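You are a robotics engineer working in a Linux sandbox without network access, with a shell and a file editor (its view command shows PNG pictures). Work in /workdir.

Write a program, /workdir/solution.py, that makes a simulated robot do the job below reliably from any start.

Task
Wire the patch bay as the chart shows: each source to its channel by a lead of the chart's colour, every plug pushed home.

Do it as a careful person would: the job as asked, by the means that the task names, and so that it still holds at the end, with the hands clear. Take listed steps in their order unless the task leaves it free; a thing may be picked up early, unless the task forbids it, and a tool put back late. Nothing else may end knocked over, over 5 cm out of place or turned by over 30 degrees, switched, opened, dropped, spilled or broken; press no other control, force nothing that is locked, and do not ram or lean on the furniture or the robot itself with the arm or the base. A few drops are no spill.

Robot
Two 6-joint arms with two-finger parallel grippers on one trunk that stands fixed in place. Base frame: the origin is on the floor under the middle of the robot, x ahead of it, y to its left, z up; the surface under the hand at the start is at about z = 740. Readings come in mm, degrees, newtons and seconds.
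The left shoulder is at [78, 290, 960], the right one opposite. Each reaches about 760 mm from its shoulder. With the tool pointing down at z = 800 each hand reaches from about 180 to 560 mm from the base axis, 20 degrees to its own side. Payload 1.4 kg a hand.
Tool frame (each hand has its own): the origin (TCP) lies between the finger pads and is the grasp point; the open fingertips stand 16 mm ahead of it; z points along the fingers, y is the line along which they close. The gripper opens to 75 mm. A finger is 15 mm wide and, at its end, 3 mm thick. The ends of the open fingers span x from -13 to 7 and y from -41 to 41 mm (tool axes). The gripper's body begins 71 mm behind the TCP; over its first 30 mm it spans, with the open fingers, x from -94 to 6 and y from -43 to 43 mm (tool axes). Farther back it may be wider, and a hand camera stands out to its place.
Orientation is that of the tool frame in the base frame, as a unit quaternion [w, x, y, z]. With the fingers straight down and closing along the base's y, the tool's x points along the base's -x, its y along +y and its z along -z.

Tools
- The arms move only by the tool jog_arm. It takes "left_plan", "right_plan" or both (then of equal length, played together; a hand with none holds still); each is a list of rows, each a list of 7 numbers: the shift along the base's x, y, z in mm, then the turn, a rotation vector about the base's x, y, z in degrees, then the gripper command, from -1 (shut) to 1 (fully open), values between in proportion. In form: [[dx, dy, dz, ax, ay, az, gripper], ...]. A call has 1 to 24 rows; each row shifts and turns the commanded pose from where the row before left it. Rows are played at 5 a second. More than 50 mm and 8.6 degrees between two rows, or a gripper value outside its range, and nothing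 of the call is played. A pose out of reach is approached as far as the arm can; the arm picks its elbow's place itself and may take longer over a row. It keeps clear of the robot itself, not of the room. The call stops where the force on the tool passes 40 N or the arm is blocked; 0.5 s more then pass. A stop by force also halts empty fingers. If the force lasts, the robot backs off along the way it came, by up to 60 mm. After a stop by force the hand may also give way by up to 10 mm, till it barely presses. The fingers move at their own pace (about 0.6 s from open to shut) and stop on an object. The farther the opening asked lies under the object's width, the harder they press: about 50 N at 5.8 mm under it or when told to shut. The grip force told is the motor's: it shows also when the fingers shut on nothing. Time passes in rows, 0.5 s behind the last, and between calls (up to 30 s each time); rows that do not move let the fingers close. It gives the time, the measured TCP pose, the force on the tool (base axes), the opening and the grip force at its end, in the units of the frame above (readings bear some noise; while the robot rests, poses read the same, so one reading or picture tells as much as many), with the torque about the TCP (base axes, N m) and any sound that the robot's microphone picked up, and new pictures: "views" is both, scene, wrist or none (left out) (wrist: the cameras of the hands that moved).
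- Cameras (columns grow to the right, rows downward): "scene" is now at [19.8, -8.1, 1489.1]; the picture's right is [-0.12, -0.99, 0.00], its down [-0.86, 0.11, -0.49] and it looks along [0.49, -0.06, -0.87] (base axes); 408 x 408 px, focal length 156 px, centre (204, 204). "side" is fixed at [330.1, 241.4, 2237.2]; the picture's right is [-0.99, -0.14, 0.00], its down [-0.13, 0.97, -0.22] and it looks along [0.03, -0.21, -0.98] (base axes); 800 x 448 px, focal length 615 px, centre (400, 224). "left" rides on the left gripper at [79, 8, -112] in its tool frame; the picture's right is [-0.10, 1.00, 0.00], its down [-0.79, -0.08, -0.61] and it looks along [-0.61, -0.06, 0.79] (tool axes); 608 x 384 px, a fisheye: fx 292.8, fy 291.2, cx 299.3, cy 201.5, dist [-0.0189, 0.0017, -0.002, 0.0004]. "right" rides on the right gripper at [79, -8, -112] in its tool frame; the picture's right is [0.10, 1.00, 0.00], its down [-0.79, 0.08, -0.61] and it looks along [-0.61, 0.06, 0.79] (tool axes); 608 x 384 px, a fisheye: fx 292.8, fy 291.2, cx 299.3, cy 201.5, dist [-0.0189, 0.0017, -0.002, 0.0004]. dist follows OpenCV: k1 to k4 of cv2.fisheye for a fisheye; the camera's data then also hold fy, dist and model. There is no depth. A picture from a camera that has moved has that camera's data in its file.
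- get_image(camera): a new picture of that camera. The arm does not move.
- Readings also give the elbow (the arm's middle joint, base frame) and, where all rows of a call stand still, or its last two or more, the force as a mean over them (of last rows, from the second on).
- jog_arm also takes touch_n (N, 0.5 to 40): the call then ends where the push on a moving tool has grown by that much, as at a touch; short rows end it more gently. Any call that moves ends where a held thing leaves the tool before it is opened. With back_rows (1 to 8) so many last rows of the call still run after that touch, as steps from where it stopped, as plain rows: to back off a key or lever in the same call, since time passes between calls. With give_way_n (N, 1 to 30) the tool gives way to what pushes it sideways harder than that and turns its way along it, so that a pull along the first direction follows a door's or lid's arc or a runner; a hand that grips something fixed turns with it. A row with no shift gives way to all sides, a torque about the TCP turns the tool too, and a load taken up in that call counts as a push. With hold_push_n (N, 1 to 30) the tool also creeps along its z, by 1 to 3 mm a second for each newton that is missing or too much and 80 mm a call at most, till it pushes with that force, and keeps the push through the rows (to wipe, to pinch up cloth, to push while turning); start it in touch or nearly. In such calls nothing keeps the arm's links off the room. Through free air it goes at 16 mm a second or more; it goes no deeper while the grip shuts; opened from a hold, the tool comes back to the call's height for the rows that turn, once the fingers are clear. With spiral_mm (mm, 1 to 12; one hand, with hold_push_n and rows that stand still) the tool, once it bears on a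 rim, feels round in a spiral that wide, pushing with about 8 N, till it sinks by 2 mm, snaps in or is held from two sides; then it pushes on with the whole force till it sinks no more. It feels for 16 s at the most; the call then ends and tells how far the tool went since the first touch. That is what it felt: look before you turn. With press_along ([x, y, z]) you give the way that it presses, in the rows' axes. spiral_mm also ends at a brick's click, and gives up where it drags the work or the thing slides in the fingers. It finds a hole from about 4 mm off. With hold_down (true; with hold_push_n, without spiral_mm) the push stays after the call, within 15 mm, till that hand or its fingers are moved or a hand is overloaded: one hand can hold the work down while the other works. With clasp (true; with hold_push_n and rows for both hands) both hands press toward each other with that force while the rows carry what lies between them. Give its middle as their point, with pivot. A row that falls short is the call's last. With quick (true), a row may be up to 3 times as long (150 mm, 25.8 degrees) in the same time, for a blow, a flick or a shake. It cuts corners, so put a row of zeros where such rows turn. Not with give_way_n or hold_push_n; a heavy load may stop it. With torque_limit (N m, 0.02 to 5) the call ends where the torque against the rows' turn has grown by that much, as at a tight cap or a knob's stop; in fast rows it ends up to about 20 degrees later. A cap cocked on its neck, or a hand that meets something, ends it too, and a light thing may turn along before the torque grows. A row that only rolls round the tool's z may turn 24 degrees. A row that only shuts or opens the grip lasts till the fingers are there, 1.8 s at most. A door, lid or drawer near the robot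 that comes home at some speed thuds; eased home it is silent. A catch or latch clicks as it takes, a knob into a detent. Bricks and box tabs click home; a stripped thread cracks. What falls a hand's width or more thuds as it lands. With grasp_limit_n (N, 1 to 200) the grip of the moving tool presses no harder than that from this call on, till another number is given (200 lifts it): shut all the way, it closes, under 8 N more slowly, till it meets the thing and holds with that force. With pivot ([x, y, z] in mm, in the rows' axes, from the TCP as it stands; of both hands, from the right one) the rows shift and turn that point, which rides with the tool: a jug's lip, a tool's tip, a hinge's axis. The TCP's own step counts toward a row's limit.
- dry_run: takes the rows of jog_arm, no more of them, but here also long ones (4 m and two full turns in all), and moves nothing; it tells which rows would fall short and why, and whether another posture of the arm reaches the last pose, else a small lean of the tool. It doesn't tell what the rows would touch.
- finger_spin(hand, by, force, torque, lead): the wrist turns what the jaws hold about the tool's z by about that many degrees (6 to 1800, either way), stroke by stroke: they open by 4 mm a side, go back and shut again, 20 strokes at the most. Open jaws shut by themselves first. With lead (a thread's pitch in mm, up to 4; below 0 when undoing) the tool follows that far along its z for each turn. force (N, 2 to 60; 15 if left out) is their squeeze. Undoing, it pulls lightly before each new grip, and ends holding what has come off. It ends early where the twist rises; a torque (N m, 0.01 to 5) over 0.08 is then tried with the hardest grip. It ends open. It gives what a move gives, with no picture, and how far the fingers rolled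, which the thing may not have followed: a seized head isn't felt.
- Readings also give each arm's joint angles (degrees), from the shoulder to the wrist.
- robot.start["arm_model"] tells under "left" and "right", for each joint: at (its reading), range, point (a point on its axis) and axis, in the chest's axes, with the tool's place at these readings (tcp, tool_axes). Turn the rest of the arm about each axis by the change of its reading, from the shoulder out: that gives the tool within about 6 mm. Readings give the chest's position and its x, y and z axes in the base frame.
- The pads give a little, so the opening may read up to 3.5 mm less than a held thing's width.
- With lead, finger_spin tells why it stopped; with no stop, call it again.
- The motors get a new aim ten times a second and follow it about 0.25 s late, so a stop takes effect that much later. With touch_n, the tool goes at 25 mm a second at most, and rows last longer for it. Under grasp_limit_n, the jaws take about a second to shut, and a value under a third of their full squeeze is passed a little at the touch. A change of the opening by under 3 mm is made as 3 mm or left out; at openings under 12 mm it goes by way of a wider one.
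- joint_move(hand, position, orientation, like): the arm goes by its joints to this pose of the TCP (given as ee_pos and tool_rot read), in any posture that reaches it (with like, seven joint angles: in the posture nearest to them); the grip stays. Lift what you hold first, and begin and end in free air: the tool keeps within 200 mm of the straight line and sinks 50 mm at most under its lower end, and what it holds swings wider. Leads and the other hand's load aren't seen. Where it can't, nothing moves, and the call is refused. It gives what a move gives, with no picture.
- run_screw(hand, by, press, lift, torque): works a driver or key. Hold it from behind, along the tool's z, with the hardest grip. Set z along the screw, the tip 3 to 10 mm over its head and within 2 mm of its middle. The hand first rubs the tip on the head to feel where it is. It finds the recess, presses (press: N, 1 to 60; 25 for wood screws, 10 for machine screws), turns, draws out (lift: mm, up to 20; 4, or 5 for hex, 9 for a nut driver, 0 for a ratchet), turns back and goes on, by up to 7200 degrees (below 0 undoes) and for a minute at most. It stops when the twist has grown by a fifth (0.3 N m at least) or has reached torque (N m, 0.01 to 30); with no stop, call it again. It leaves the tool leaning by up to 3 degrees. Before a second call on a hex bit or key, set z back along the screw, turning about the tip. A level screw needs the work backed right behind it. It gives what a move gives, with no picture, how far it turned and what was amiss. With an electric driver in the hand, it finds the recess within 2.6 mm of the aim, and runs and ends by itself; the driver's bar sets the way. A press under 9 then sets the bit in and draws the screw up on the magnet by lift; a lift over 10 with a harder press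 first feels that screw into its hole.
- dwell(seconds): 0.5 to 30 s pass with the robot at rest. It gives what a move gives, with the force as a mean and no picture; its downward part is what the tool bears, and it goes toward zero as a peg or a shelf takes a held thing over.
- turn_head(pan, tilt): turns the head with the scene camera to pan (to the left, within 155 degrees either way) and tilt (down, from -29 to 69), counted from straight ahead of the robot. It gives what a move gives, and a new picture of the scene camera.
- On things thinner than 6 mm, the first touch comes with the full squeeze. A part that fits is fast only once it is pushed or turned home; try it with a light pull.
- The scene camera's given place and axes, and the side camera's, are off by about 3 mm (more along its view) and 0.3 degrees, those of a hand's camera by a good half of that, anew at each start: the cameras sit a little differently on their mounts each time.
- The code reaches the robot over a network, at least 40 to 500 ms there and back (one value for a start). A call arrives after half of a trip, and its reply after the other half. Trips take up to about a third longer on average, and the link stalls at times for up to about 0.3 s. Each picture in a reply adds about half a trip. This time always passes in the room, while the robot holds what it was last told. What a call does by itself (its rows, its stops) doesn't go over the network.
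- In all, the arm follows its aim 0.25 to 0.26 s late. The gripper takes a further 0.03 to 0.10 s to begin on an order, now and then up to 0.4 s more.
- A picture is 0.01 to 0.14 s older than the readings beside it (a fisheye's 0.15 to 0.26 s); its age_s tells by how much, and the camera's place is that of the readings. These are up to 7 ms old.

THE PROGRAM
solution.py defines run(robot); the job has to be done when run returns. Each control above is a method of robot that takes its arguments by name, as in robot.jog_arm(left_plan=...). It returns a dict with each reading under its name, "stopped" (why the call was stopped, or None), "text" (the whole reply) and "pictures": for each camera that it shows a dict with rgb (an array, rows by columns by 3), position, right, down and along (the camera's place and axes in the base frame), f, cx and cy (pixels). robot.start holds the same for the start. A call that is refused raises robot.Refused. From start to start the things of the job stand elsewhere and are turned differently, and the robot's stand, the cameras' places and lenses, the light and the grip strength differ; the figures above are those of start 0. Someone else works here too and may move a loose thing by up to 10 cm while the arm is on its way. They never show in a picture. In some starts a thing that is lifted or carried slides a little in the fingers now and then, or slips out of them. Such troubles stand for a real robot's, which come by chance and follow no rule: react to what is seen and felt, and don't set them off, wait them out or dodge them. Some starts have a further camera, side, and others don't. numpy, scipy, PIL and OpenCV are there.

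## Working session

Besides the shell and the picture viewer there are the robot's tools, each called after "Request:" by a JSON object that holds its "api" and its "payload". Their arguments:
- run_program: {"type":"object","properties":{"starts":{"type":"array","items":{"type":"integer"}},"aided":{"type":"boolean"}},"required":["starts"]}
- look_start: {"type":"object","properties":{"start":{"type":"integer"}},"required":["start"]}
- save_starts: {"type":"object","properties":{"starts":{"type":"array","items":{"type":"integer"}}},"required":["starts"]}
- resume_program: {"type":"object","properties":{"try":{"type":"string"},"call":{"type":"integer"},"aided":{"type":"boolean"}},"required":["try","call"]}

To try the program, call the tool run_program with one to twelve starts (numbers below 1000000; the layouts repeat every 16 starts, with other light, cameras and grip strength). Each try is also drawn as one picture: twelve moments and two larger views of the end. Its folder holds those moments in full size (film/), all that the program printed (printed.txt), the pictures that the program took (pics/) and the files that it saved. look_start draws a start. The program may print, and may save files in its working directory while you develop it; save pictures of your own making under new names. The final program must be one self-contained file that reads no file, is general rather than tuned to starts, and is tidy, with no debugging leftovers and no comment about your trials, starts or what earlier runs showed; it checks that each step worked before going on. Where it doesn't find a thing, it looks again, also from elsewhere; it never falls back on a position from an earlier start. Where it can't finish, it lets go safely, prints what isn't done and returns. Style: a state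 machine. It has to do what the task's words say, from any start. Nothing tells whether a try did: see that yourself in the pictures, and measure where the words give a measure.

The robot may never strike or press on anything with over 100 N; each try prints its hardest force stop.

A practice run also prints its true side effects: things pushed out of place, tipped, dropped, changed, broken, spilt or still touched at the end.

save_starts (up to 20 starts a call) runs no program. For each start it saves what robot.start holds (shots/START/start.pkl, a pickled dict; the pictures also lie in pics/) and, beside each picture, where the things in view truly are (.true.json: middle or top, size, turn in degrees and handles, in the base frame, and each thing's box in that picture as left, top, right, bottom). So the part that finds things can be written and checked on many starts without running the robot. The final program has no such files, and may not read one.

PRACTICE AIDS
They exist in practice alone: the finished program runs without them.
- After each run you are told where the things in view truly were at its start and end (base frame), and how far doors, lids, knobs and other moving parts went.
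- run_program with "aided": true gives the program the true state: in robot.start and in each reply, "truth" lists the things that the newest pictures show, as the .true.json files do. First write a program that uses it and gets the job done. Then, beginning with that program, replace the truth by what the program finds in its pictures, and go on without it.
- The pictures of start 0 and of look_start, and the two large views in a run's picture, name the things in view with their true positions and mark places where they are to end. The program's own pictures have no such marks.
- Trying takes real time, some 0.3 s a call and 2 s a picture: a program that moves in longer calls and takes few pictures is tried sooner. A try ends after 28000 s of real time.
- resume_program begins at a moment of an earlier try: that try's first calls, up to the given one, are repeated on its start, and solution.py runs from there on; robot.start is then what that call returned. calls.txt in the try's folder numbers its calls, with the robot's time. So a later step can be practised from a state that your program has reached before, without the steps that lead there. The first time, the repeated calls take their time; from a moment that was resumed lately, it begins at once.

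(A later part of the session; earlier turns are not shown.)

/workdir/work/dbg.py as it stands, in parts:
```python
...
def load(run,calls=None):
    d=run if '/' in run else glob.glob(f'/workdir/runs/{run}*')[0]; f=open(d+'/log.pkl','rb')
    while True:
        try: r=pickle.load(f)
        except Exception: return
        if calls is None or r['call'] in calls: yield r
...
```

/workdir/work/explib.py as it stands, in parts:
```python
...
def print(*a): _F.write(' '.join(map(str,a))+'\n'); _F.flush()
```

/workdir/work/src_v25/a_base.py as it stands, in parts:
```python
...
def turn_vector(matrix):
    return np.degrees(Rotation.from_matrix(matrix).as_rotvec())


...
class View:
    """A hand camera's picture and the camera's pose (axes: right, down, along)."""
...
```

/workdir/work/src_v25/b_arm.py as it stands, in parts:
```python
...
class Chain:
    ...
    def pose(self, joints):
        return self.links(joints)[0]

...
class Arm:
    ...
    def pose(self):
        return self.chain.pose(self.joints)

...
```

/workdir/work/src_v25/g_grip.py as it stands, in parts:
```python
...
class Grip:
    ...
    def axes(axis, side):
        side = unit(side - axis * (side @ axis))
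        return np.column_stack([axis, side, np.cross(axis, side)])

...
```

```bash
cd /workdir && f(){ echo "== $1"; awk -F'[[ ]' -v A=$2 -v B=$3 '$2>=A && $2<=B' runs/025_start$1/out.txt | sed -E 's/\[.out of reach, approached as far as the arm can://; s/ +/ /g' | cut -c1-230; }; f 484 502 540; f 491 420 441; f 491 700 709
```

```text
== 484
[502 1348s] r pick_state/travel/move/follow [ 497.6 -437.5 806.2] [67.8 41.8 0.2] lag [-0.1 1.5 0.5 -0.2 -0.8 -0. ] F [0.32, -0.72, 1.56] w 36.4 PIC 
[503 1350s] r pick_state/pick/shut_at/settle [ 489.6 -446.3 776. ] [67.1 42.2 -1.2] lag [-0.5 1.5 0.3 -0.3 0.8 -0.5] F [-0.2, 0.2, 1.9] w 36.4 
[504 1352s] r pick/shut_at/move/follow [ 486.2 -444.9 757.7] [66.5 41.9 -0. ] lag [ 0.3 2.1 -0. -0.3 0.7 0.3] F [-4.2, 1.6, 5.8] w 36.4 
[505 1353s] r pick_state/pick/shut_at/press [ 486.6 -445.2 757.7] [66.6 41.8 -0.2] lag [ 0.2 2.1 0.6 -0.4 0.3 0.5] F [-0.2, -1.4, 5.8] w 36.4 
[506 1354s] r pick_state/pick/shut_at/grip [ 492.4 -448. 757.7] [66.2 41.9 -1.7] lag [0.2 2.2 0.4 0.6 0.5 0.3] F [-1.53, 0.21, 4.99] w 12.6 PIC 
[506 1354s] BOTTOM [ 9.6 2.9 -0.5] pitch 2.3 yaw -1.0 q 0.63 slid 10.0
[507 1356s] r pick_state/pick/grip [ 493.3 -448.9 759.2] [66.4 41.9 -2.1] lag [0.3 2.4 0.5 0.6 0.5 0.4] F [1.12, -1.04, 0.66] w 36.7 ["right hand out of reach, approached as far as the arm can: row 1 (row 1: the arm can't take tha
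[507 1356s] PRINT PICK: the right arm: the arm can't take that pose from this posture
[507 1356s] STATE recover_state
[508 1358s] r recover_state/relax [ 491.3 -447.7 759.8] [65. 42.3 -3.8] lag [ 0.2 2.5 -4.9 5.3 0.5 -0.1] F [3.4, -3.5, 0.9] w 36.7 
[509 1359s] r recover_state/relax [ 491.3 -448.6 760.2] [66. 41.7 -6.8] lag [ 0.1 1.8 -3.5 3.8 0.1 0.2] F [2.9, -4.4, 2.1] w 36.7 
[510 1360s] r recover_state/grip [ 491.3 -448.6 760.2] [66. 41.7 -6.8] lag [ 0.1 1.8 -3.5 3.8 0.1 0.2] F [3.08, -4.25, 2.0] w 36.7 
[511 1362s] r recover_state/follow [ 492.6 -448.5 857.4] [ 66.1 41.8 -10.4] lag [ 0.2 1.1 -6.1 6.3 1.2 0.8] F [-0.3, 0.0, -2.9] w 36.7 
[512 1366s] r look_from/travel/move/follow [ 483.8 -427.7 943.1] [ 2.4 4.8 -3.8] lag [-0.8 3.2 -4.5 3. -1.6 2.1] F [-8.97, 1.83, -2.94] w 0.0 PIC 
[512 1366s] LEADS r(609,-451,73)/(571,-439,74) y(611,177,-116)/(650,164,-114) b(537,-436,74)/(502,-431,67)
[512 1366s] STATE plan_state
[512 1366s] MOVE L8r+0 right blue from (16,-294,67) grip (42.0, 0, 0) cost 0.7 land (-90,-332,-62) cpu 0.9
[512 1366s] STATE pick_state
[513 1374s] r pick_state/travel/move/follow [ 503.8 -439.9 800.4] [66.8 42.2 -4.3] lag [-0.2 4.2 -5.1 5.8 -0.3 -0.6] F [0.68, 0.46, 2.29] w 28.0 PIC 
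[514 1376s] r pick_state/pick/shut_at/settle [ 490.7 -447.7 775. ] [64. 42. -2.5] lag [ 0.5 3.6 -2.9 2. -0.6 1. ] F [-0.6, 0.5, 1.5] w 28.0 
[515 1377s] r pick/shut_at/move/follow [ 491.6 -444.1 758. ] [64. 42.7 -0.3] lag [ 0.6 2.6 -1.1 0.3 1.5 1. ] F [-5.9, 2.4, 2.5] w 28.0 
[516 1378s] r pick_state/pick/shut_at/press [ 490.1 -443.4 758. ] [62.1 42.5 1.3] lag [ 0.5 2.9 0.1 0.2 1.6 -0.4] F [1.0, -3.2, 3.9] w 28.0 
[517 1380s] r pick_state/pick/shut_at/grip [ 494.9 -446.2 757.5] [62.4 42.5 -0.3] lag [ 0.5 2.9 0. 1.5 1.6 -0.3] F [1.43, -2.12, 4.83] w 12.6 PIC 
[517 1380s] BOTTOM [ 8. 2.9 -0.8] pitch 1.4 yaw -0.8 q 0.65 slid 8.0
[518 1382s] r pick_state/pick/grip [ 493.7 -446.2 759. ] [62.3 42.6 0.1] lag [ 0.6 3. 0.2 0.8 1.7 -0.3] F [-0.18, -0.26, 0.91] w 27.4 ["right hand out of reach, approached as far as the arm can: row 1 (row 1: the arm can't take th
[518 1382s] PRINT PICK: the right arm: the arm can't take that pose from this posture
[518 1382s] STATE recover_state
[519 1383s] r recover_state/relax [ 492.9 -445.8 759.6] [62.1 43.6 -2.7] lag [ 0.4 2.2 -4.6 5. 1. -0.1] F [3.3, -4.6, 0.2] w 27.7 
[520 1384s] r recover_state/relax [ 491.4 -446.7 760.3] [61.3 44.2 -5.2] lag [ 0.4 2.2 -4.6 5.2 0.7 -0.2] F [3.4, -4.4, 1.4] w 27.7 
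[521 1386s] r recover_state/grip [ 491.4 -446.7 760.3] [61.3 44.2 -5.2] lag [ 0.4 2.2 -4.6 5.2 0.7 -0.2] F [3.3, -3.88, 0.7] w 27.7 
[522 1388s] r recover_state/follow [ 494.1 -445.8 859.7] [58.6 44.7 -7.5] lag [ 0.3 1.7 -6.5 8. 0.9 -0.5] F [-1.2, 0.9, -3.0] w 27.7 
[523 1392s] r look_from/travel/move/follow [ 495.3 -423.7 945.2] [-5.6 5.7 -5.1] lag [-1.1 2.8 -2.1 2.2 -2.9 1.7] F [-8.86, 1.75, -2.72] w 0.0 PIC 
[523 1392s] LEADS r(609,-451,73)/(571,-439,74) y(611,177,-116)/(650,164,-114) b(539,-437,74)/(506,-432,64)
[523 1392s] STATE plan_state
[523 1392s] MOVE L8r+0 right blue from (53,-300,74) grip (42.0, 0, 0) cost 1.2 land (-90,-332,-62) cpu 0.9
[523 1392s] STATE pick_state
[524 1399s] r pick_state/travel/move/follow [ 542.8 -443.2 799.5] [73.2 44.3 -4.1] lag [ 0.1 6.8 -10.2 8.5 1.3 -0.8] F [0.51, 0.17, 1.2] w 28.0 PIC 
[525 1402s] r pick_state/pick/shut_at/settle [ 526.4 -446.7 758.9] [70.8 43.9 -2. ] lag [ 1. 4.8 -9.1 7.5 3. 0.6] F [2.6, -1.8, 0.2] w 28.0 
[526 1404s] r pick_state/pick/shut_at/settle [ 538.6 -455.9 787.9] [72.3 41.2 -3. ] lag [1. 3.8 0.4 0.1 1. 1. ] F [-2.8, 0.3, 1.2] w 28.0 
[527 1406s] r pick/shut_at/move/follow [ 536.8 -453.8 770. ] [72.2 41.7 -1.9] lag [ 1. 3.2 1.3 -0.6 -0.6 0.9] F [-4.2, 1.3, 0.9] w 28.0 
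[528 1407s] r pick_state/pick/shut_at/press [ 539.9 -457.4 769.5] [71.6 41.9 -3. ] lag [ 0. 3.2 -0.4 0.5 1.5 0.4] F [-5.3, 3.9, 0.7] w 28.0 
[529 1409s] r pick_state/pick/shut_at/grip [ 534.8 -460. 772.2] [71.3 41.5 -1.8] lag [ 0.3 3.2 0.4 -0.4 0.9 0.5] F [-5.06, 3.6, 1.14] w 0.0 PIC 
[530 1411s] r pick_state/pick/shut_at/grip [ 535.1 -458.6 773.3] [71.6 41.6 -1.7] lag [ 0.2 3.1 0.7 -0.8 0.9 0.6] F [-1.17, 1.23, 0.31] w 28.0 
[530 1411s] PRINT PICK: the fingers didn't close on the plug alone
[530 1411s] STATE recover_state
[531 1412s] r recover_state/relax [ 540.9 -464. 783.9] [70.5 40.9 -2.4] lag [ 0.1 0.4 2. -0.6 0. -0. ] F [-1.4, 2.2, -0.8] w 28.0 
[532 1413s] r recover_state/relax [ 544.4 -465.3 785.5] [70.4 40.8 -3.1] lag [-0. -0.1 0.7 -0.1 0. -0.1] F [-0.9, 0.2, -1.8] w 28.0 
[533 1415s] r recover_state/grip [ 544.3 -465.2 785.6] [70.4 40.8 -3.1] lag [-0. -0.1 0.8 -0.1 0. -0.1] F [-0.95, 1.27, -2.14] w 28.0 
[534 1417s] r recover_state/follow [ 563.2 -463.3 870.8] [71. 40.6 -6.4] lag [ 0. -1.6 9.4 -1.3 -0.4 0.3] F [-6.6, 4.0, -0.8] w 28.0 
[535 1418s] r look_from/travel/move/follow [ 572.9 -479.2 892. ] [ 69.6 40.2 -11. ] lag [ 0.2 -3.9 9.7 -0.3 -0.4 -0.8] F [1.0, 0.4, -2.3] w 0.0 ['right hand out of reach, approached as far as the arm can: row 2 (row 2: joint 4 at 
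[535 1418s] PRINT RECOVER: the right arm: joint 4 at its end (1 is at the shoulder)
[535 1418s] STATE recover_state
[536 1419s] r recover_state/relax [ 575. -488.7 892. ] [ 70.2 39.8 -13.1] lag [ 0.8 -0.9 2.2 0.7 -0.3 0. ] F [0.2, -0.2, -2.3] w 0.0 ["right hand out of reach, approached as far as the arm can: row 4 (row 4: the arm can't take tha
[536 1419s] PRINT RECOVER: the right arm: the arm can't take that pose from this posture
[536 1419s] STATE recover_state
[537 1421s] r recover_state/relax [ 571.9 -488.1 896.2] [ 70.7 39.8 -16.2] lag [ 0.3 10.2 -19.8 11.9 0.1 0.2] F [0.9, 0.3, -2.6] w 0.0 
[538 1422s] r recover_state/relax [ 573.6 -493.1 902.6] [ 68.8 39.7 -16.4] lag [ 0.3 0.6 0.1 1. -0.1 -0.3] F [3.3, -2.7, 0.8] w 0.0 
[539 1423s] r recover_state/grip [ 580.1 -497.2 914. ] [ 69.2 39.3 -19. ] lag [ 0.3 0.7 2. 1.2 -0.1 -0.2] F [-3.21, 2.42, -1.79] w 26.0 
[540 1425s] r recover_state/follow [ 588.4 -499.8 925.8] [ 69.2 38.7 -21.5] lag [0.7 2.7 0.2 1.6 1. 0.3] F [-6.04, 3.2, -1.3] w 26.0 
== 491
[420 1136s] r enter/move/follow/feel_way [380.8 -69.9 864.8] [ 2.1 39.3 -0.3] lag [-0. 1.3 0.2 -1.8 -0.6 -0.5] F [0.0, 1.1, 1.4] w 11.9 
[421 1138s] r enter/move/follow/feel_way [383.4 -67.7 822.8] [ 2.7 40. -0.2] lag [-0.1 1.1 0.4 -1. -0.6 -0.2] F [-0.74, 0.71, 2.37] w 11.9 PIC 
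[422 1141s] r enter_state/enter/settle [397.1 -73.1 820.4] [ 0.6 39.2 -0.2] lag [ 0.1 1.3 -1.4 1. -0.2 -0.3] F [-3.92, -2.78, 0.57] w 11.9 PIC 
[422 1141s] TIP 1 [-10.9 -7. -7. ] held [ 2. -0.6 0.2] pitch 1.0 yaw -0.6 q 0.73 dir [ 0.1 -3.2] bay [ 471.3 -198. 793.3] -0.1
[423 1144s] r enter_state/enter/settle [401.7 -65.3 826.1] [ 0.9 40.9 -0.7] lag [-0.3 1.1 -1. 0.5 -0.6 -0.3] F [-3.87, -2.68, 0.27] w 11.9 PIC 
[423 1144s] TIP 1 [-4.5 0.2 0.7] held [ 2.3 -0.6 0.2] pitch 1.3 yaw -0.6 q 0.74 dir [0.6 0.3] bay [ 470.6 -197.3 793.6] 0.0
[424 1146s] r enter_state/enter [411.6 -66.8 826. ] [ 1.2 40.9 -0.8] lag [-0.2 1.2 -1.2 0.7 -0.5 -0.1] F [-4.1, -2.7, 0.4] w 11.9 
[425 1148s] r enter_state/enter/press [417.9 -64.7 823.3] [ 1.4 39.8 0.5] lag [-0.8 0.4 -2.1 -4.4 3.1 -0.3] F [-7.24, -2.69, -1.65] w 11.9 PIC 
[425 1148s] TIP 1 [15.2 0.2 -0.3] held [ 2.7 -0.6 0.1] pitch 1.3 yaw -0.7 q 0.72 dir [0.5 0.3] bay [ 467.9 -196.1 790.3] 0.5
[425 1148s] STATE seat_state
[426 1154s] l seat/hold_bay/move/follow [524.6 0.2 881.9] [-92.5 39.3 -3.8] lag [ 0.5 -6.6 13.1 -8.8 1.8 1.5] F [-6.6, 3.8, -1.5] w 0.0 
[427 1154s] l seat/hold_bay/move/follow [528.7 -1.9 889.8] [-92.3 39.9 -2.9] lag [ 0.5 -8.1 17.7 -10.5 1.5 1.1] F [-3.2, 2.3, 0.9] w 0.0 ["left hand out of reach, approached as far as the arm can: row 1 (row 1: the arm can't take 
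[427 1154s] PRINT SEAT: the left arm: the arm can't take that pose from this posture
[427 1154s] STATE recover_state
[428 1156s] r recover_state/let_go_bay/relax [418.8 -65.6 823.3] [ 2.4 39.9 -0.2] lag [-0.1 0. -0.1 -0.1 0.3 0.1] F [0.1, -0.7, 0.5] w 11.9 
[429 1157s] r recover_state/let_go_bay/relax [420. -65.9 823.9] [ 1.8 40.3 -0.1] lag [-0. 0. -0. -0. -0. -0.] F [1.2, 1.5, -1.1] w 11.9 
[430 1158s] l recover_state/let_go_bay/relax [527.7 -1.2 889.4] [-92.3 39.8 -3.3] lag [ 0.5 -9. 19.6 -11.9 1.5 1.1] F [-1.0, 0.6, 1.6] w 0.0 ["left hand out of reach, approached as far as the arm can: row 1 (row 1: the arm can't t
[430 1158s] PRINT RECOVER: the left arm: the arm can't take that pose from this posture
[430 1158s] STATE recover_state
[431 1159s] r recover_state/let_go_bay/relax [420. -66. 823.9] [ 1.9 40.2 -0.2] lag [0. 0. 0. 0. 0. 0.] F [0.52, 1.1, -0.18] w 11.9 
[432 1160s] r recover_state/let_go_bay/relax [420. -66. 823.9] [ 1.9 40.2 -0.2] lag [0. 0. 0. 0. 0. 0.] F [0.27, 1.42, -0.36] w 11.9 
[433 1162s] l recover_state/let_go_bay/relax [527.5 -1.4 889.5] [-92.3 39.7 -3.3] lag [ 0.3 -5.8 12.5 -7.5 0.9 0.6] F [-0.6, 0.2, 0.8] w 0.0 ["left hand out of reach, approached as far as the arm can: row 3 (row 3: the arm can't t
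[433 1162s] PRINT RECOVER: the left arm: the arm can't take that pose from this posture
[433 1162s] STATE recover_state
[434 1163s] r recover_state/let_go_bay/relax [420. -66. 823.9] [ 1.9 40.2 -0.2] lag [0. 0. 0. 0. 0. 0.] F [0.31, 1.2, -0.4] w 11.9 
[435 1164s] r recover_state/let_go_bay/relax [420. -66. 823.9] [ 1.9 40.2 -0.2] lag [0. 0. 0. 0. 0. 0.] F [0.69, 0.87, -0.25] w 11.9 
[436 1166s] l recover_state/let_go_bay/relax [525.7 2. 885.1] [-91.5 39.2 -4.7] lag [ 0.3 -0.6 0.2 -0.7 0.2 0.1] F [-0.1, 0.6, -0.1] w 0.0 
[437 1166s] l recover_state/let_go_bay/relax [525.6 2. 884.9] [-91.4 39.2 -4.7] lag [ 0.2 -0.4 0.2 -0.6 0.1 0.1] F [0.4, -0.8, 0.3] w 0.0 ["left hand out of reach, approached as far as the arm can: row 1 (row 1: the arm can't take
[437 1166s] PRINT RECOVER: the left arm: the arm can't take that pose from this posture
[437 1166s] STATE recover_state
[438 1168s] r recover_state/let_go_bay/relax [420. -66. 823.9] [ 1.9 40.2 -0.2] lag [0. 0. 0. 0. 0. 0.] F [0.5, 1.14, -0.66] w 11.9 
[439 1169s] r recover_state/let_go_bay/relax [420. -66. 823.9] [ 1.9 40.2 -0.2] lag [0. 0. 0. 0. 0. 0.] F [0.06, 1.13, -0.72] w 11.9 
[440 1171s] l recover_state/let_go_bay/relax [524.2 2.6 885.8] [-91.7 39.1 -4.8] lag [ 0.1 0.9 -2. 0. 0.1 0.1] F [-1.6, 0.9, -0.5] w 0.0 
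[441 1172s] l recover_state/let_go_bay/relax [522.1 1.8 890.8] [-91. 39.5 -5.3] lag [-0. 2.5 -4. 1.4 0.2 -0.1] F [-3.5, 0.9, 0.2] w 0.0 
== 491
[700 1823s] r enter_state/enter/settle [ 405.3 -114.5 823.1] [ 1.6 41.7 -0.6] lag [-0.4 1.5 -0.9 0. -0.7 -1. ] F [-3.84, -2.06, 0.25] w 12.2 PIC 
[700 1823s] TIP 2 [-4.5 -1. -0.6] held [ 0.8 -0.5 -0.1] pitch -0.1 yaw -0.6 q 0.76 dir [-0.2 0.2] bay [ 474.4 -200.4 792.4] 1.1
[701 1826s] r enter_state/enter/settle [ 403. -115. 825.] [ 1.9 41.1 -0. ] lag [-0.2 1.9 -1.1 0. -0.4 -0.7] F [-3.98, -2.08, 0.65] w 12.2 PIC 
[701 1826s] TIP 2 [-7.4 -1.2 0.5] held [ 0.2 -0.6 0. ] pitch -0.3 yaw -0.6 q 0.76 dir [ 0.4 -1.3] bay [ 474.3 -200.3 792.5] 1.1
[702 1828s] r enter_state/enter [ 415.6 -114.3 825. ] [ 1.8 41.5 0.1] lag [-0.3 1.9 -1.3 0.2 -0.5 -0.9] F [-4.1, -2.4, 0.7] w 12.2 
[703 1830s] r enter_state/enter/press [ 422.4 -110.8 823.2] [ 2.5 40.7 1.1] lag [-0.7 1. -2.1 -5.8 2.4 -0.8] F [-6.3, -1.23, -1.7] w 12.2 PIC 
[703 1830s] TIP 2 [14.2 0.2 -0.4] held [ 0.6 -0.5 -0.1] pitch -0.0 yaw -0.7 q 0.74 dir [ 0.2 -0.5] bay [ 473. -197. 790.6] 1.7
[703 1830s] STATE seat_state
[704 1835s] l seat/hold_bay/move/follow [528.9 -1.4 899.4] [-92.6 41.6 -2.2] lag [ 0.9 -4.8 12.7 -7.9 3.3 1.6] F [-8.1, 3.4, -0.3] w 0.0 
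[705 1836s] l seat/hold_bay/move/follow [529.3 -1.5 902.5] [-92.4 41.8 -2.3] lag [ 0.8 -4.3 11.1 -7.2 2.4 1. ] F [-0.3, 1.4, -0.2] w 0.0 ["left hand out of reach, approached as far as the arm can: row 1 (row 1: the arm can't take 
[705 1836s] PRINT SEAT: the left arm: the arm can't take that pose from this posture
[705 1836s] STATE recover_state
[706 1838s] r recover_state/let_go_bay/relax [ 423.3 -112.8 823.3] [ 3.2 40.8 0.1] lag [-0.1 0.1 -0.1 -0.2 0.1 -0. ] F [1.9, 1.2, -0.9] w 12.2 
[707 1839s] r recover_state/let_go_bay/relax [ 424.7 -111.7 824.1] [ 3.7 41.3 0.2] lag [-0. 0. -0.1 0.1 0.1 0.1] F [0.9, 0.4, -1.5] w 12.2 
[708 1840s] l recover_state/let_go_bay/relax [529.4 -1. 912.4] [-92.5 42.3 -2.1] lag [ 0.7 -4.9 13.5 -8.5 1.9 0.8] F [-3.6, 1.0, 0.6] w 0.0 ["left hand out of reach, approached as far as the arm can: row 3 (row 3: the arm can't ta
[708 1840s] PRINT RECOVER: the left arm: the arm can't take that pose from this posture
[708 1840s] STATE recover_state
[709 1842s] r recover_state/let_go_bay/relax [ 424.4 -112.4 823.9] [ 3.3 41.2 0.2] lag [-0. -0. -0. 0. -0. -0.] F [1.4, 1.3, -2.1] w 12.2 
```

```bash
cd /workdir && cat > work/t80.py <<'EOF'
exec(open('/workdir/work/dbg.py').read())
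View.__setstate__=lambda v,d:None
for d in sorted(glob.glob('/workdir/runs/025_*')):
    R=[r for r in load(d)]; job=pickle.loads(zlib.decompress([r for r in R if r['kind']=='state'][0]['blob']))
    C=[r for r in R if r['kind']=='call']
    for a,b,c,e in zip(C,C[1:],C[2:],C[3:]):
        if a['hand']==b['hand'] and b['who'][-1]=='grip' and 'pick' in b['who'] and b['width']>a['width']+4 and a['width']>3:
            ch=getattr(job,a['hand']).chain
            def dv(r):
                p,q=ch.pose(r['aim']),ch.pose(r['reading']); return turn_vector(p.axes@q.axes.T)
            print(d[-3:],b['call'],b['who'][-2],'w %.0f>%.0f'%(a['width'],b['width']),'rot',dv(a).round(1),'%.1f'%np.linalg.norm(dv(a)),'|',dv(b).round(1),'|',c['who'][-1],dv(c).round(1),'|',e['who'][-1],dv(e).round(1),(e['aim']-e['reading']).round(1))
EOF
timeout 500 python3 work/t80.py | sed 's/  */ /g' | cut -c1-200; grep -h "short by 0.0" runs/025_start484/out.txt | head -1 | cut -c150-900
```

```text
480 282 pick w 12>28 rot [0.9 0.3 0.2] 0.9 | [1.1 1.6 0.2] | follow [-1.5 -0.4 0.3] | settle [0.1 0.7 0.8] [-0.6 0.1 0.3 0.1 0. 0.3]
480 673 pick w 13>32 rot [2.2 0.9 0.5] 2.4 | [1.3 2.9 0.5] | follow [-0.6 -2.7 0.4] | settle [-1.7 0.4 -0.4] [ 0.4 0.1 1.9 -2.3 -1.5 1.1]
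480 713 pick w 13>27 rot [-3.5 1. -0.9] 3.8 | [-3. 1.6 -0.6] | relax [-2.4 1.5 -0.1] | relax [-1.7 1.1 -0.2] [ 0.1 0.7 -3. 4.4 0.1 0.3]
480 729 pick w 13>32 rot [-4.1 2.7 -0. ] 4.9 | [-5. 2.3 -0.8] | follow [ 0. -1.5 -1.1] | settle [-1.3 1.6 -0.9] [-0.4 2.4 -0.6 0.5 -0.3 1. ]
480 735 pick w 13>31 rot [-4.5 1.8 -0.2] 4.8 | [-3.8 2.4 0.4] | relax [-3. 1.9 0.2] | relax [-3.1 1.7 0.1] [ 0.1 1.3 -5. 7.2 0. 0. ]
481 387 pick w 12>27 rot [-3. 0.8 -1.1] 3.3 | [-3.3 -0.2 -1.5] | follow [ 0.1 -2.6 -0.8] | settle [-1.1 -0.9 -0.8] [-0.1 0.3 0. -0. 1.5 -0.3]
481 485 pick w 12>27 rot [-2.8 2.1 -0.8] 3.6 | [-3.1 1. -1. ] | follow [ 1.1 -2.1 -0.3] | settle [-0.7 -0.5 0.4] [ 0.2 1. 0.3 -0.9 0.6 -0.7]
481 724 pick w 13>36 rot [-0.9 1.7 0.6] 2.0 | [0.2 3.6 0.6] | follow [-1.6 0.4 -0.7] | settle [-0. 1.6 0.3] [ 0.6 0.7 0.9 0. -1.2 0.8]
483 221 pick w 12>28 rot [ 3.8 1.9 -0.1] 4.2 | [ 3.5 2.5 -0.6] | follow [-1.5 -0.9 -1. ] | settle [0.6 1.1 0.1] [ 0.5 1.4 0.5 -1. -0. 0.9]
483 425 pick w 12>28 rot [-0.4 2.6 -0.3] 2.7 | [-1.4 1.6 -0. ] | follow [-1.4 -1.2 1. ] | settle [1. 0.1 0.6] [ 0.5 1.4 0.4 -0.4 0.9 1.4]
483 431 pick w 12>28 rot [-1.3 1.8 0.3] 2.2 | [-0.7 3. 0.1] | follow [-0.8 0. -0. ] | settle [1.1 0.2 0.8] [-0.3 1.1 0.6 -0.6 0.9 0.7]
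483 702 pick w 12>28 rot [ 1. 2.4 -0.5] 2.6 | [ 0.6 3.3 -0.5] | follow [-0.9 -1.4 -0.5] | settle [0.5 0.4 0.1] [ 0.7 0.9 0.2 -0.2 -0.4 0.9]
484 447 pick w 13>27 rot [-0.2 2.5 -0.2] 2.5 | [ 0.6 1.5 -0.1] | follow [ 0.8 -1.5 -0.6] | settle [0.3 1.1 0.3] [-0.8 1.3 0.3 -1.1 -0.6 -1.1]
484 507 pick w 13>37 rot [1.2 3.2 0. ] 3.4 | [ 1.3 3.5 -0. ] | relax [0.9 2.7 0.2] | relax [ 1. 2. -0.1] [ 0.1 1.8 -3.5 3.8 0.1 0.2]
484 518 pick w 13>27 rot [0.6 4.5 0.7] 4.6 | [0.3 4.2 0.8] | relax [0.3 2.7 0.4] | relax [0.7 2.7 0.5] [ 0.4 2.2 -4.6 5.2 0.7 -0.2]
484 630 pick w 13>31 rot [-3.9 3.3 0. ] 5.1 | [-4.1 3.5 0.1] | relax [-3.1 2.2 -0.2] | relax [-3.2 2.4 -0.3] [ 0.5 0.3 -4.2 7.8 1.1 -0. ]
484 808 pick w 13>31 rot [-4.4 2.4 0.1] 5.0 | [-4.8 2.2 -0. ] | relax [-2.8 1.5 0. ] | relax [-3. 1.7 0.1] [ 0. 1.4 -4.9 6.9 -0.1 0. ]
484 833 pick w 13>27 rot [-5.3 0.8 0. ] 5.3 | [-4.8 1.9 0.7] | follow [ 1. 0.1 -0.1] | settle [-2.2 0.5 -1.3] [-0.3 2.2 0.1 -0.1 1.1 0.3]
485 271 pick w 12>28 rot [ 0.6 1.7 -0.1] 1.8 | [ 1.4 0.7 -0.2] | follow [ 0.1 -1.4 0.3] | settle [ 0.2 1. -0.1] [ 0.5 1.1 0.7 -0.8 -0.9 0.7]
485 351 pick w 12>28 rot [-4. 1.7 -0.7] 4.4 | [-4. 2.1 0. ] | follow [ 1.5 -0.5 -0.6] | settle [-1.1 0.7 -0.1] [ 0.3 1.6 0.8 -1.1 0.3 0.4]
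485 672 pick w 12>42 rot [1.1 1.9 0.8] 2.4 | [-0.4 4.3 0.5] | follow [ 1. -0.4 1.1] | settle [0.6 0.9 0.5] [ 0.6 0.8 1.1 -1. -0.8 0.4]
487 157 pick w 12>36 rot [0.3 3.1 0.6] 3.2 | [0.4 1.3 0.3] | follow [ 0.9 -2.2 -1. ] | settle [-1.1 1.8 0.4] [ 0.3 1.6 0. -0.1 -1. 0.7]
487 263 pick w 12>36 rot [0.2 1.1 0.5] 1.2 | [0.2 1.1 0.5] | follow [-1.5 -1.4 -0.1] | settle [-0.3 2.1 -0.5] [-0. 1.6 0.1 -0.3 0.9 0.7]
487 336 pick w 12>28 rot [1.4 1.1 0.6] 1.9 | [1. 2.2 0.3] | follow [ 0.3 -0.8 0.8] | settle [-0.8 -0.7 -0.4] [-1.1 0.3 0.2 -0.7 -1.3 -1.1]
487 676 pick w 12>36 rot [-0.8 2.3 0.3] 2.5 | [-1.9 0.1 0.5] | follow [-1.1 0. -0.4] | settle [-0.3 1.6 -1. ] [-0.2 1. 0.6 -0.9 0.8 1.1]
487 785 pick w 12>28 rot [1.4 1.9 0.1] 2.3 | [0.6 2.9 0.1] | follow [-0.4 -1.2 -1.2] | settle [ 0.8 0.3 -0. ] [ 0.5 0.6 0.4 -0.2 -0.6 1. ]
488 161 pick w 12>28 rot [1.8 2.5 0.4] 3.1 | [1.7 1.5 0.4] | relax [1.8 1.6 0. ] | relax [ 1.3 1.6 -0.1] [ 0.8 0.6 -1.9 2.5 1.2 0.8]
488 238 pick w 12>42 rot [0.3 0.9 0. ] 0.9 | [0.9 3.1 0.2] | follow [-1.1 0. -0.7] | settle [ 1.1 0.4 -0.3] [ 0.5 0.4 0.4 -0.4 -0.8 0.8]
488 244 pick w 12>42 rot [-1.5 0.1 0.6] 1.6 | [-0.7 2.4 0.8] | follow [-1.2 -0.1 0.2] | settle [ 1.6 0.8 -0.3] [ 0.5 1. 0.4 -0.2 -1. 0.8]
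488 419 pick w 12>28 rot [-3.5 1. -0.1] 3.6 | [-3.5 1.8 0.2] | follow [ 1.6 -0.8 -0.9] | settle [-0.9 1.7 0.3] [ 0.2 2.1 -0.2 -0.4 -0.8 0.6]
488 461 pick w 12>42 rot [2. 0.8 0.4] 2.2 | [0.8 3.4 0.2] | follow [-0.5 -1.4 -1.3] | settle [ 0.9 0.1 -0. ] [ 0.3 1.1 0.7 -1.4 -0.8 0.7]
488 590 pick w 12>36 rot [-0.6 2.3 0.2] 2.4 | [0.5 4.1 0.2] | follow [-0.9 -1.1 -0.4] | settle [1.7 1.8 0. ] [ 0.3 1.6 0.9 -0.7 -0.8 0.8]
488 709 pick w 12>28 rot [1.3 2.3 0.9] 2.8 | [1.4 3.1 0.9] | follow [ 1.5 -1. 0.7] | settle [1.1 0.7 0.5] [-0.8 0.7 1.3 -1.1 1.2 -0.4]
488 716 pick w 12>28 rot [0.5 2.7 0.7] 2.8 | [0.5 2.7 0.7] | follow [ 1. -1.1 0.7] | settle [1.2 1.3 1.8] [-0.7 0.5 1.2 -1.3 1.2 1.5]
488 758 pick w 12>32 rot [0.7 0.8 0.6] 1.2 | [-0.1 0.2 0.7] | follow [-1.8 -0.4 1.4] | settle [ 1.2 -0.1 1.2] [-0.8 0.9 0.4 -0.2 1. 0.6]
490 35 pick w 13>27 rot [-2.7 1.3 -0.5] 3.0 | [-2.4 -0.3 -0.6] | follow [ 1.3 -2.5 0.5] | settle [-1.2 0.7 -0.3] [ 0.3 1.2 0.1 -0.3 0.6 0.5]
490 76 pick w 12>28 rot [-3.1 3.4 0.9] 4.7 | [-3.5 2.3 0.2] | follow [-0.5 -0.6 0.7] | settle [-0.9 2.8 -0.1] [ 0. 2.2 0.1 0. -1. 1.1]
490 388 pick w 12>28 rot [1.5 0.6 0.1] 1.6 | [ 0.7 1.4 -0.1] | follow [ 1.6 -1.8 0.2] | settle [ 1.3 0.2 -0.6] [ 0.2 0.7 1.3 -1.2 -1. 1.5]
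490 494 pick w 13>48 rot [0.5 2.9 0.8] 3.0 | [-1. 4.3 0.3] | follow [ 1.5 -1.5 0.4] | settle [-0.2 0. -0.2] [ 0.9 0.9 1.4 -1.5 0.6 1.1]
490 534 pick w 12>49 rot [-0.2 0.1 -0.7] 0.7 | [ 0. -3.9 -1.3] | follow [ 0.7 -4.3 -0.9] | settle [-1. -0. 0.4] [-0.3 -0.2 0. 0.2 -1.1 0. ]
490 578 pick w 12>28 rot [-4. 2. 0.8] 4.6 | [-4.1 2.9 1.1] | follow [1.7 0.3 0.4] | settle [-1. 2. 0.4] [ 0.7 1.9 0.3 -0.5 -0.7 1. ]
490 653 pick w 13>28 rot [-3.4 0.6 -0.1] 3.5 | [-3.8 1.6 0.4] | follow [ 0.4 0.2 -0.2] | settle [-1.4 0.8 1.4] [ 0.7 2.1 -0.3 -0.1 -0.6 -0.5]
491 64 pick w 12>32 rot [-1.3 1.9 -0.4] 2.3 | [-0.6 3.1 0.1] | follow [ 0.7 -0.7 1.1] | settle [ 0.6 -0.1 0.6] [ 0.1 0.7 0.8 -1.5 -0.8 -0.3]
491 140 pick w 12>28 rot [ 0.9 3.2 -0.1] 3.3 | [ 1.6 1.7 -0. ] | follow [ 0.2 -3. -0.5] | settle [-0.8 1.6 -0.3] [ 0.4 0.8 1.7 -1.5 -1. 0.5]
491 312 pick w 12>32 rot [0.5 0.7 0.2] 0.9 | [0.4 1.2 0.2] | follow [0.5 0.3 0.9] | settle [-0.6 -0. -1.2] [-0.6 0.3 0.7 -0.8 0.7 0.5]
491 349 pick w 12>28 rot [ 0.6 1.7 -0.2] 1.9 | [ 1. 2.6 -0.3] | follow [-1. -0. 0.1] | settle [-0.5 0.8 0.5] [-0.1 0.9 0.2 -0.2 0.9 -0.6]
491 657 pick w 12>28 rot [ 1.9 2.4 -0.3] 3.1 | [2.2 3.1 0. ] | follow [0.8 0. 0.3] | settle [-1.1 -0.5 -0.4] [-0.2 1.8 -0.7 -1.7 0.7 -0.6]
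492 27 pick w 12>28 rot [-1.9 1.7 -0.3] 2.6 | [-1.8 -0.2 -0.4] | follow [ 0.4 -2.3 0.4] | settle [-1.5 0.6 -0.4] [ 0.6 0.9 0.7 -0.7 1. 0.8]
492 141 pick w 12>28 rot [-0.2 1.4 -0.2] 1.4 | [-0.2 1.8 -0.2] | follow [ 1.4 -0.5 -1. ] | settle [-0.9 -0.3 -0.5] [-0.5 0.2 0.6 -0.7 0.9 0.1]
492 640 pick w 13>28 rot [4.6 0.8 0.1] 4.7 | [ 4.8 1.1 -0. ] | relax [3.1 0.6 0. ] | relax [3.2 0.4 0.4] [ 0.4 0.9 -4.1 6.4 1.2 -0.1]
492 656 pick w 13>32 rot [5.4 0.6 0.7] 5.5 | [5.6 0.7 0.8] | relax [4.2 0.9 0.6] | relax [4. 0.8 0.6] [ 0.3 0.3 -3.8 7.5 1.3 -0.1]
492 672 pick w 12>28 rot [ 4.2 2.2 -0.3] 4.8 | [4.5 1.4 0.3] | follow [ 1.3 -0.8 0.3] | settle [ 2.3 2. -0.7] [ 0.3 2.5 0.7 -0.3 -0.9 0.4]
492 750 pick w 12>28 rot [0.7 1.3 0.5] 1.6 | [0.6 2.6 0.1] | follow [ 1.5 -1.1 -0.9] | settle [0. 0.7 0.3] [-0.5 -0. 0.5 0.3 -0. -0.8]
494 117 pick w 12>49 rot [ 0. 0.7 -0.3] 0.8 | [-1.7 2.2 -0.3] | follow [ 2. -0.5 -0.9] | settle [-0.6 1.2 0.2] [-0.3 1. -0. -0.2 -0.6 -0.6]
494 157 pick w 13>28 rot [-1.4 1.7 0.4] 2.3 | [-1.2 2.3 0.5] | follow [ 1.1 -0.8 1.3] | settle [-0.5 0.8 -0.8] [ 0.3 0.9 0.4 -0.7 0.7 1. ]
494 627 pick w 12>28 rot [ 1.5 0.8 -0.2] 1.7 | [ 1.5 1.4 -0.3] | follow [-1.5 -1.7 -0.4] | settle [ 1.1 0.6 -0. ] [-0. 1. 0. -0. -0.8 0.2]
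d out of reach, approached as far as the arm can: row 1 (row 1: the arm can't take that pose from this posture; short by 0.0 mm and 3.0 degrees)"]
```

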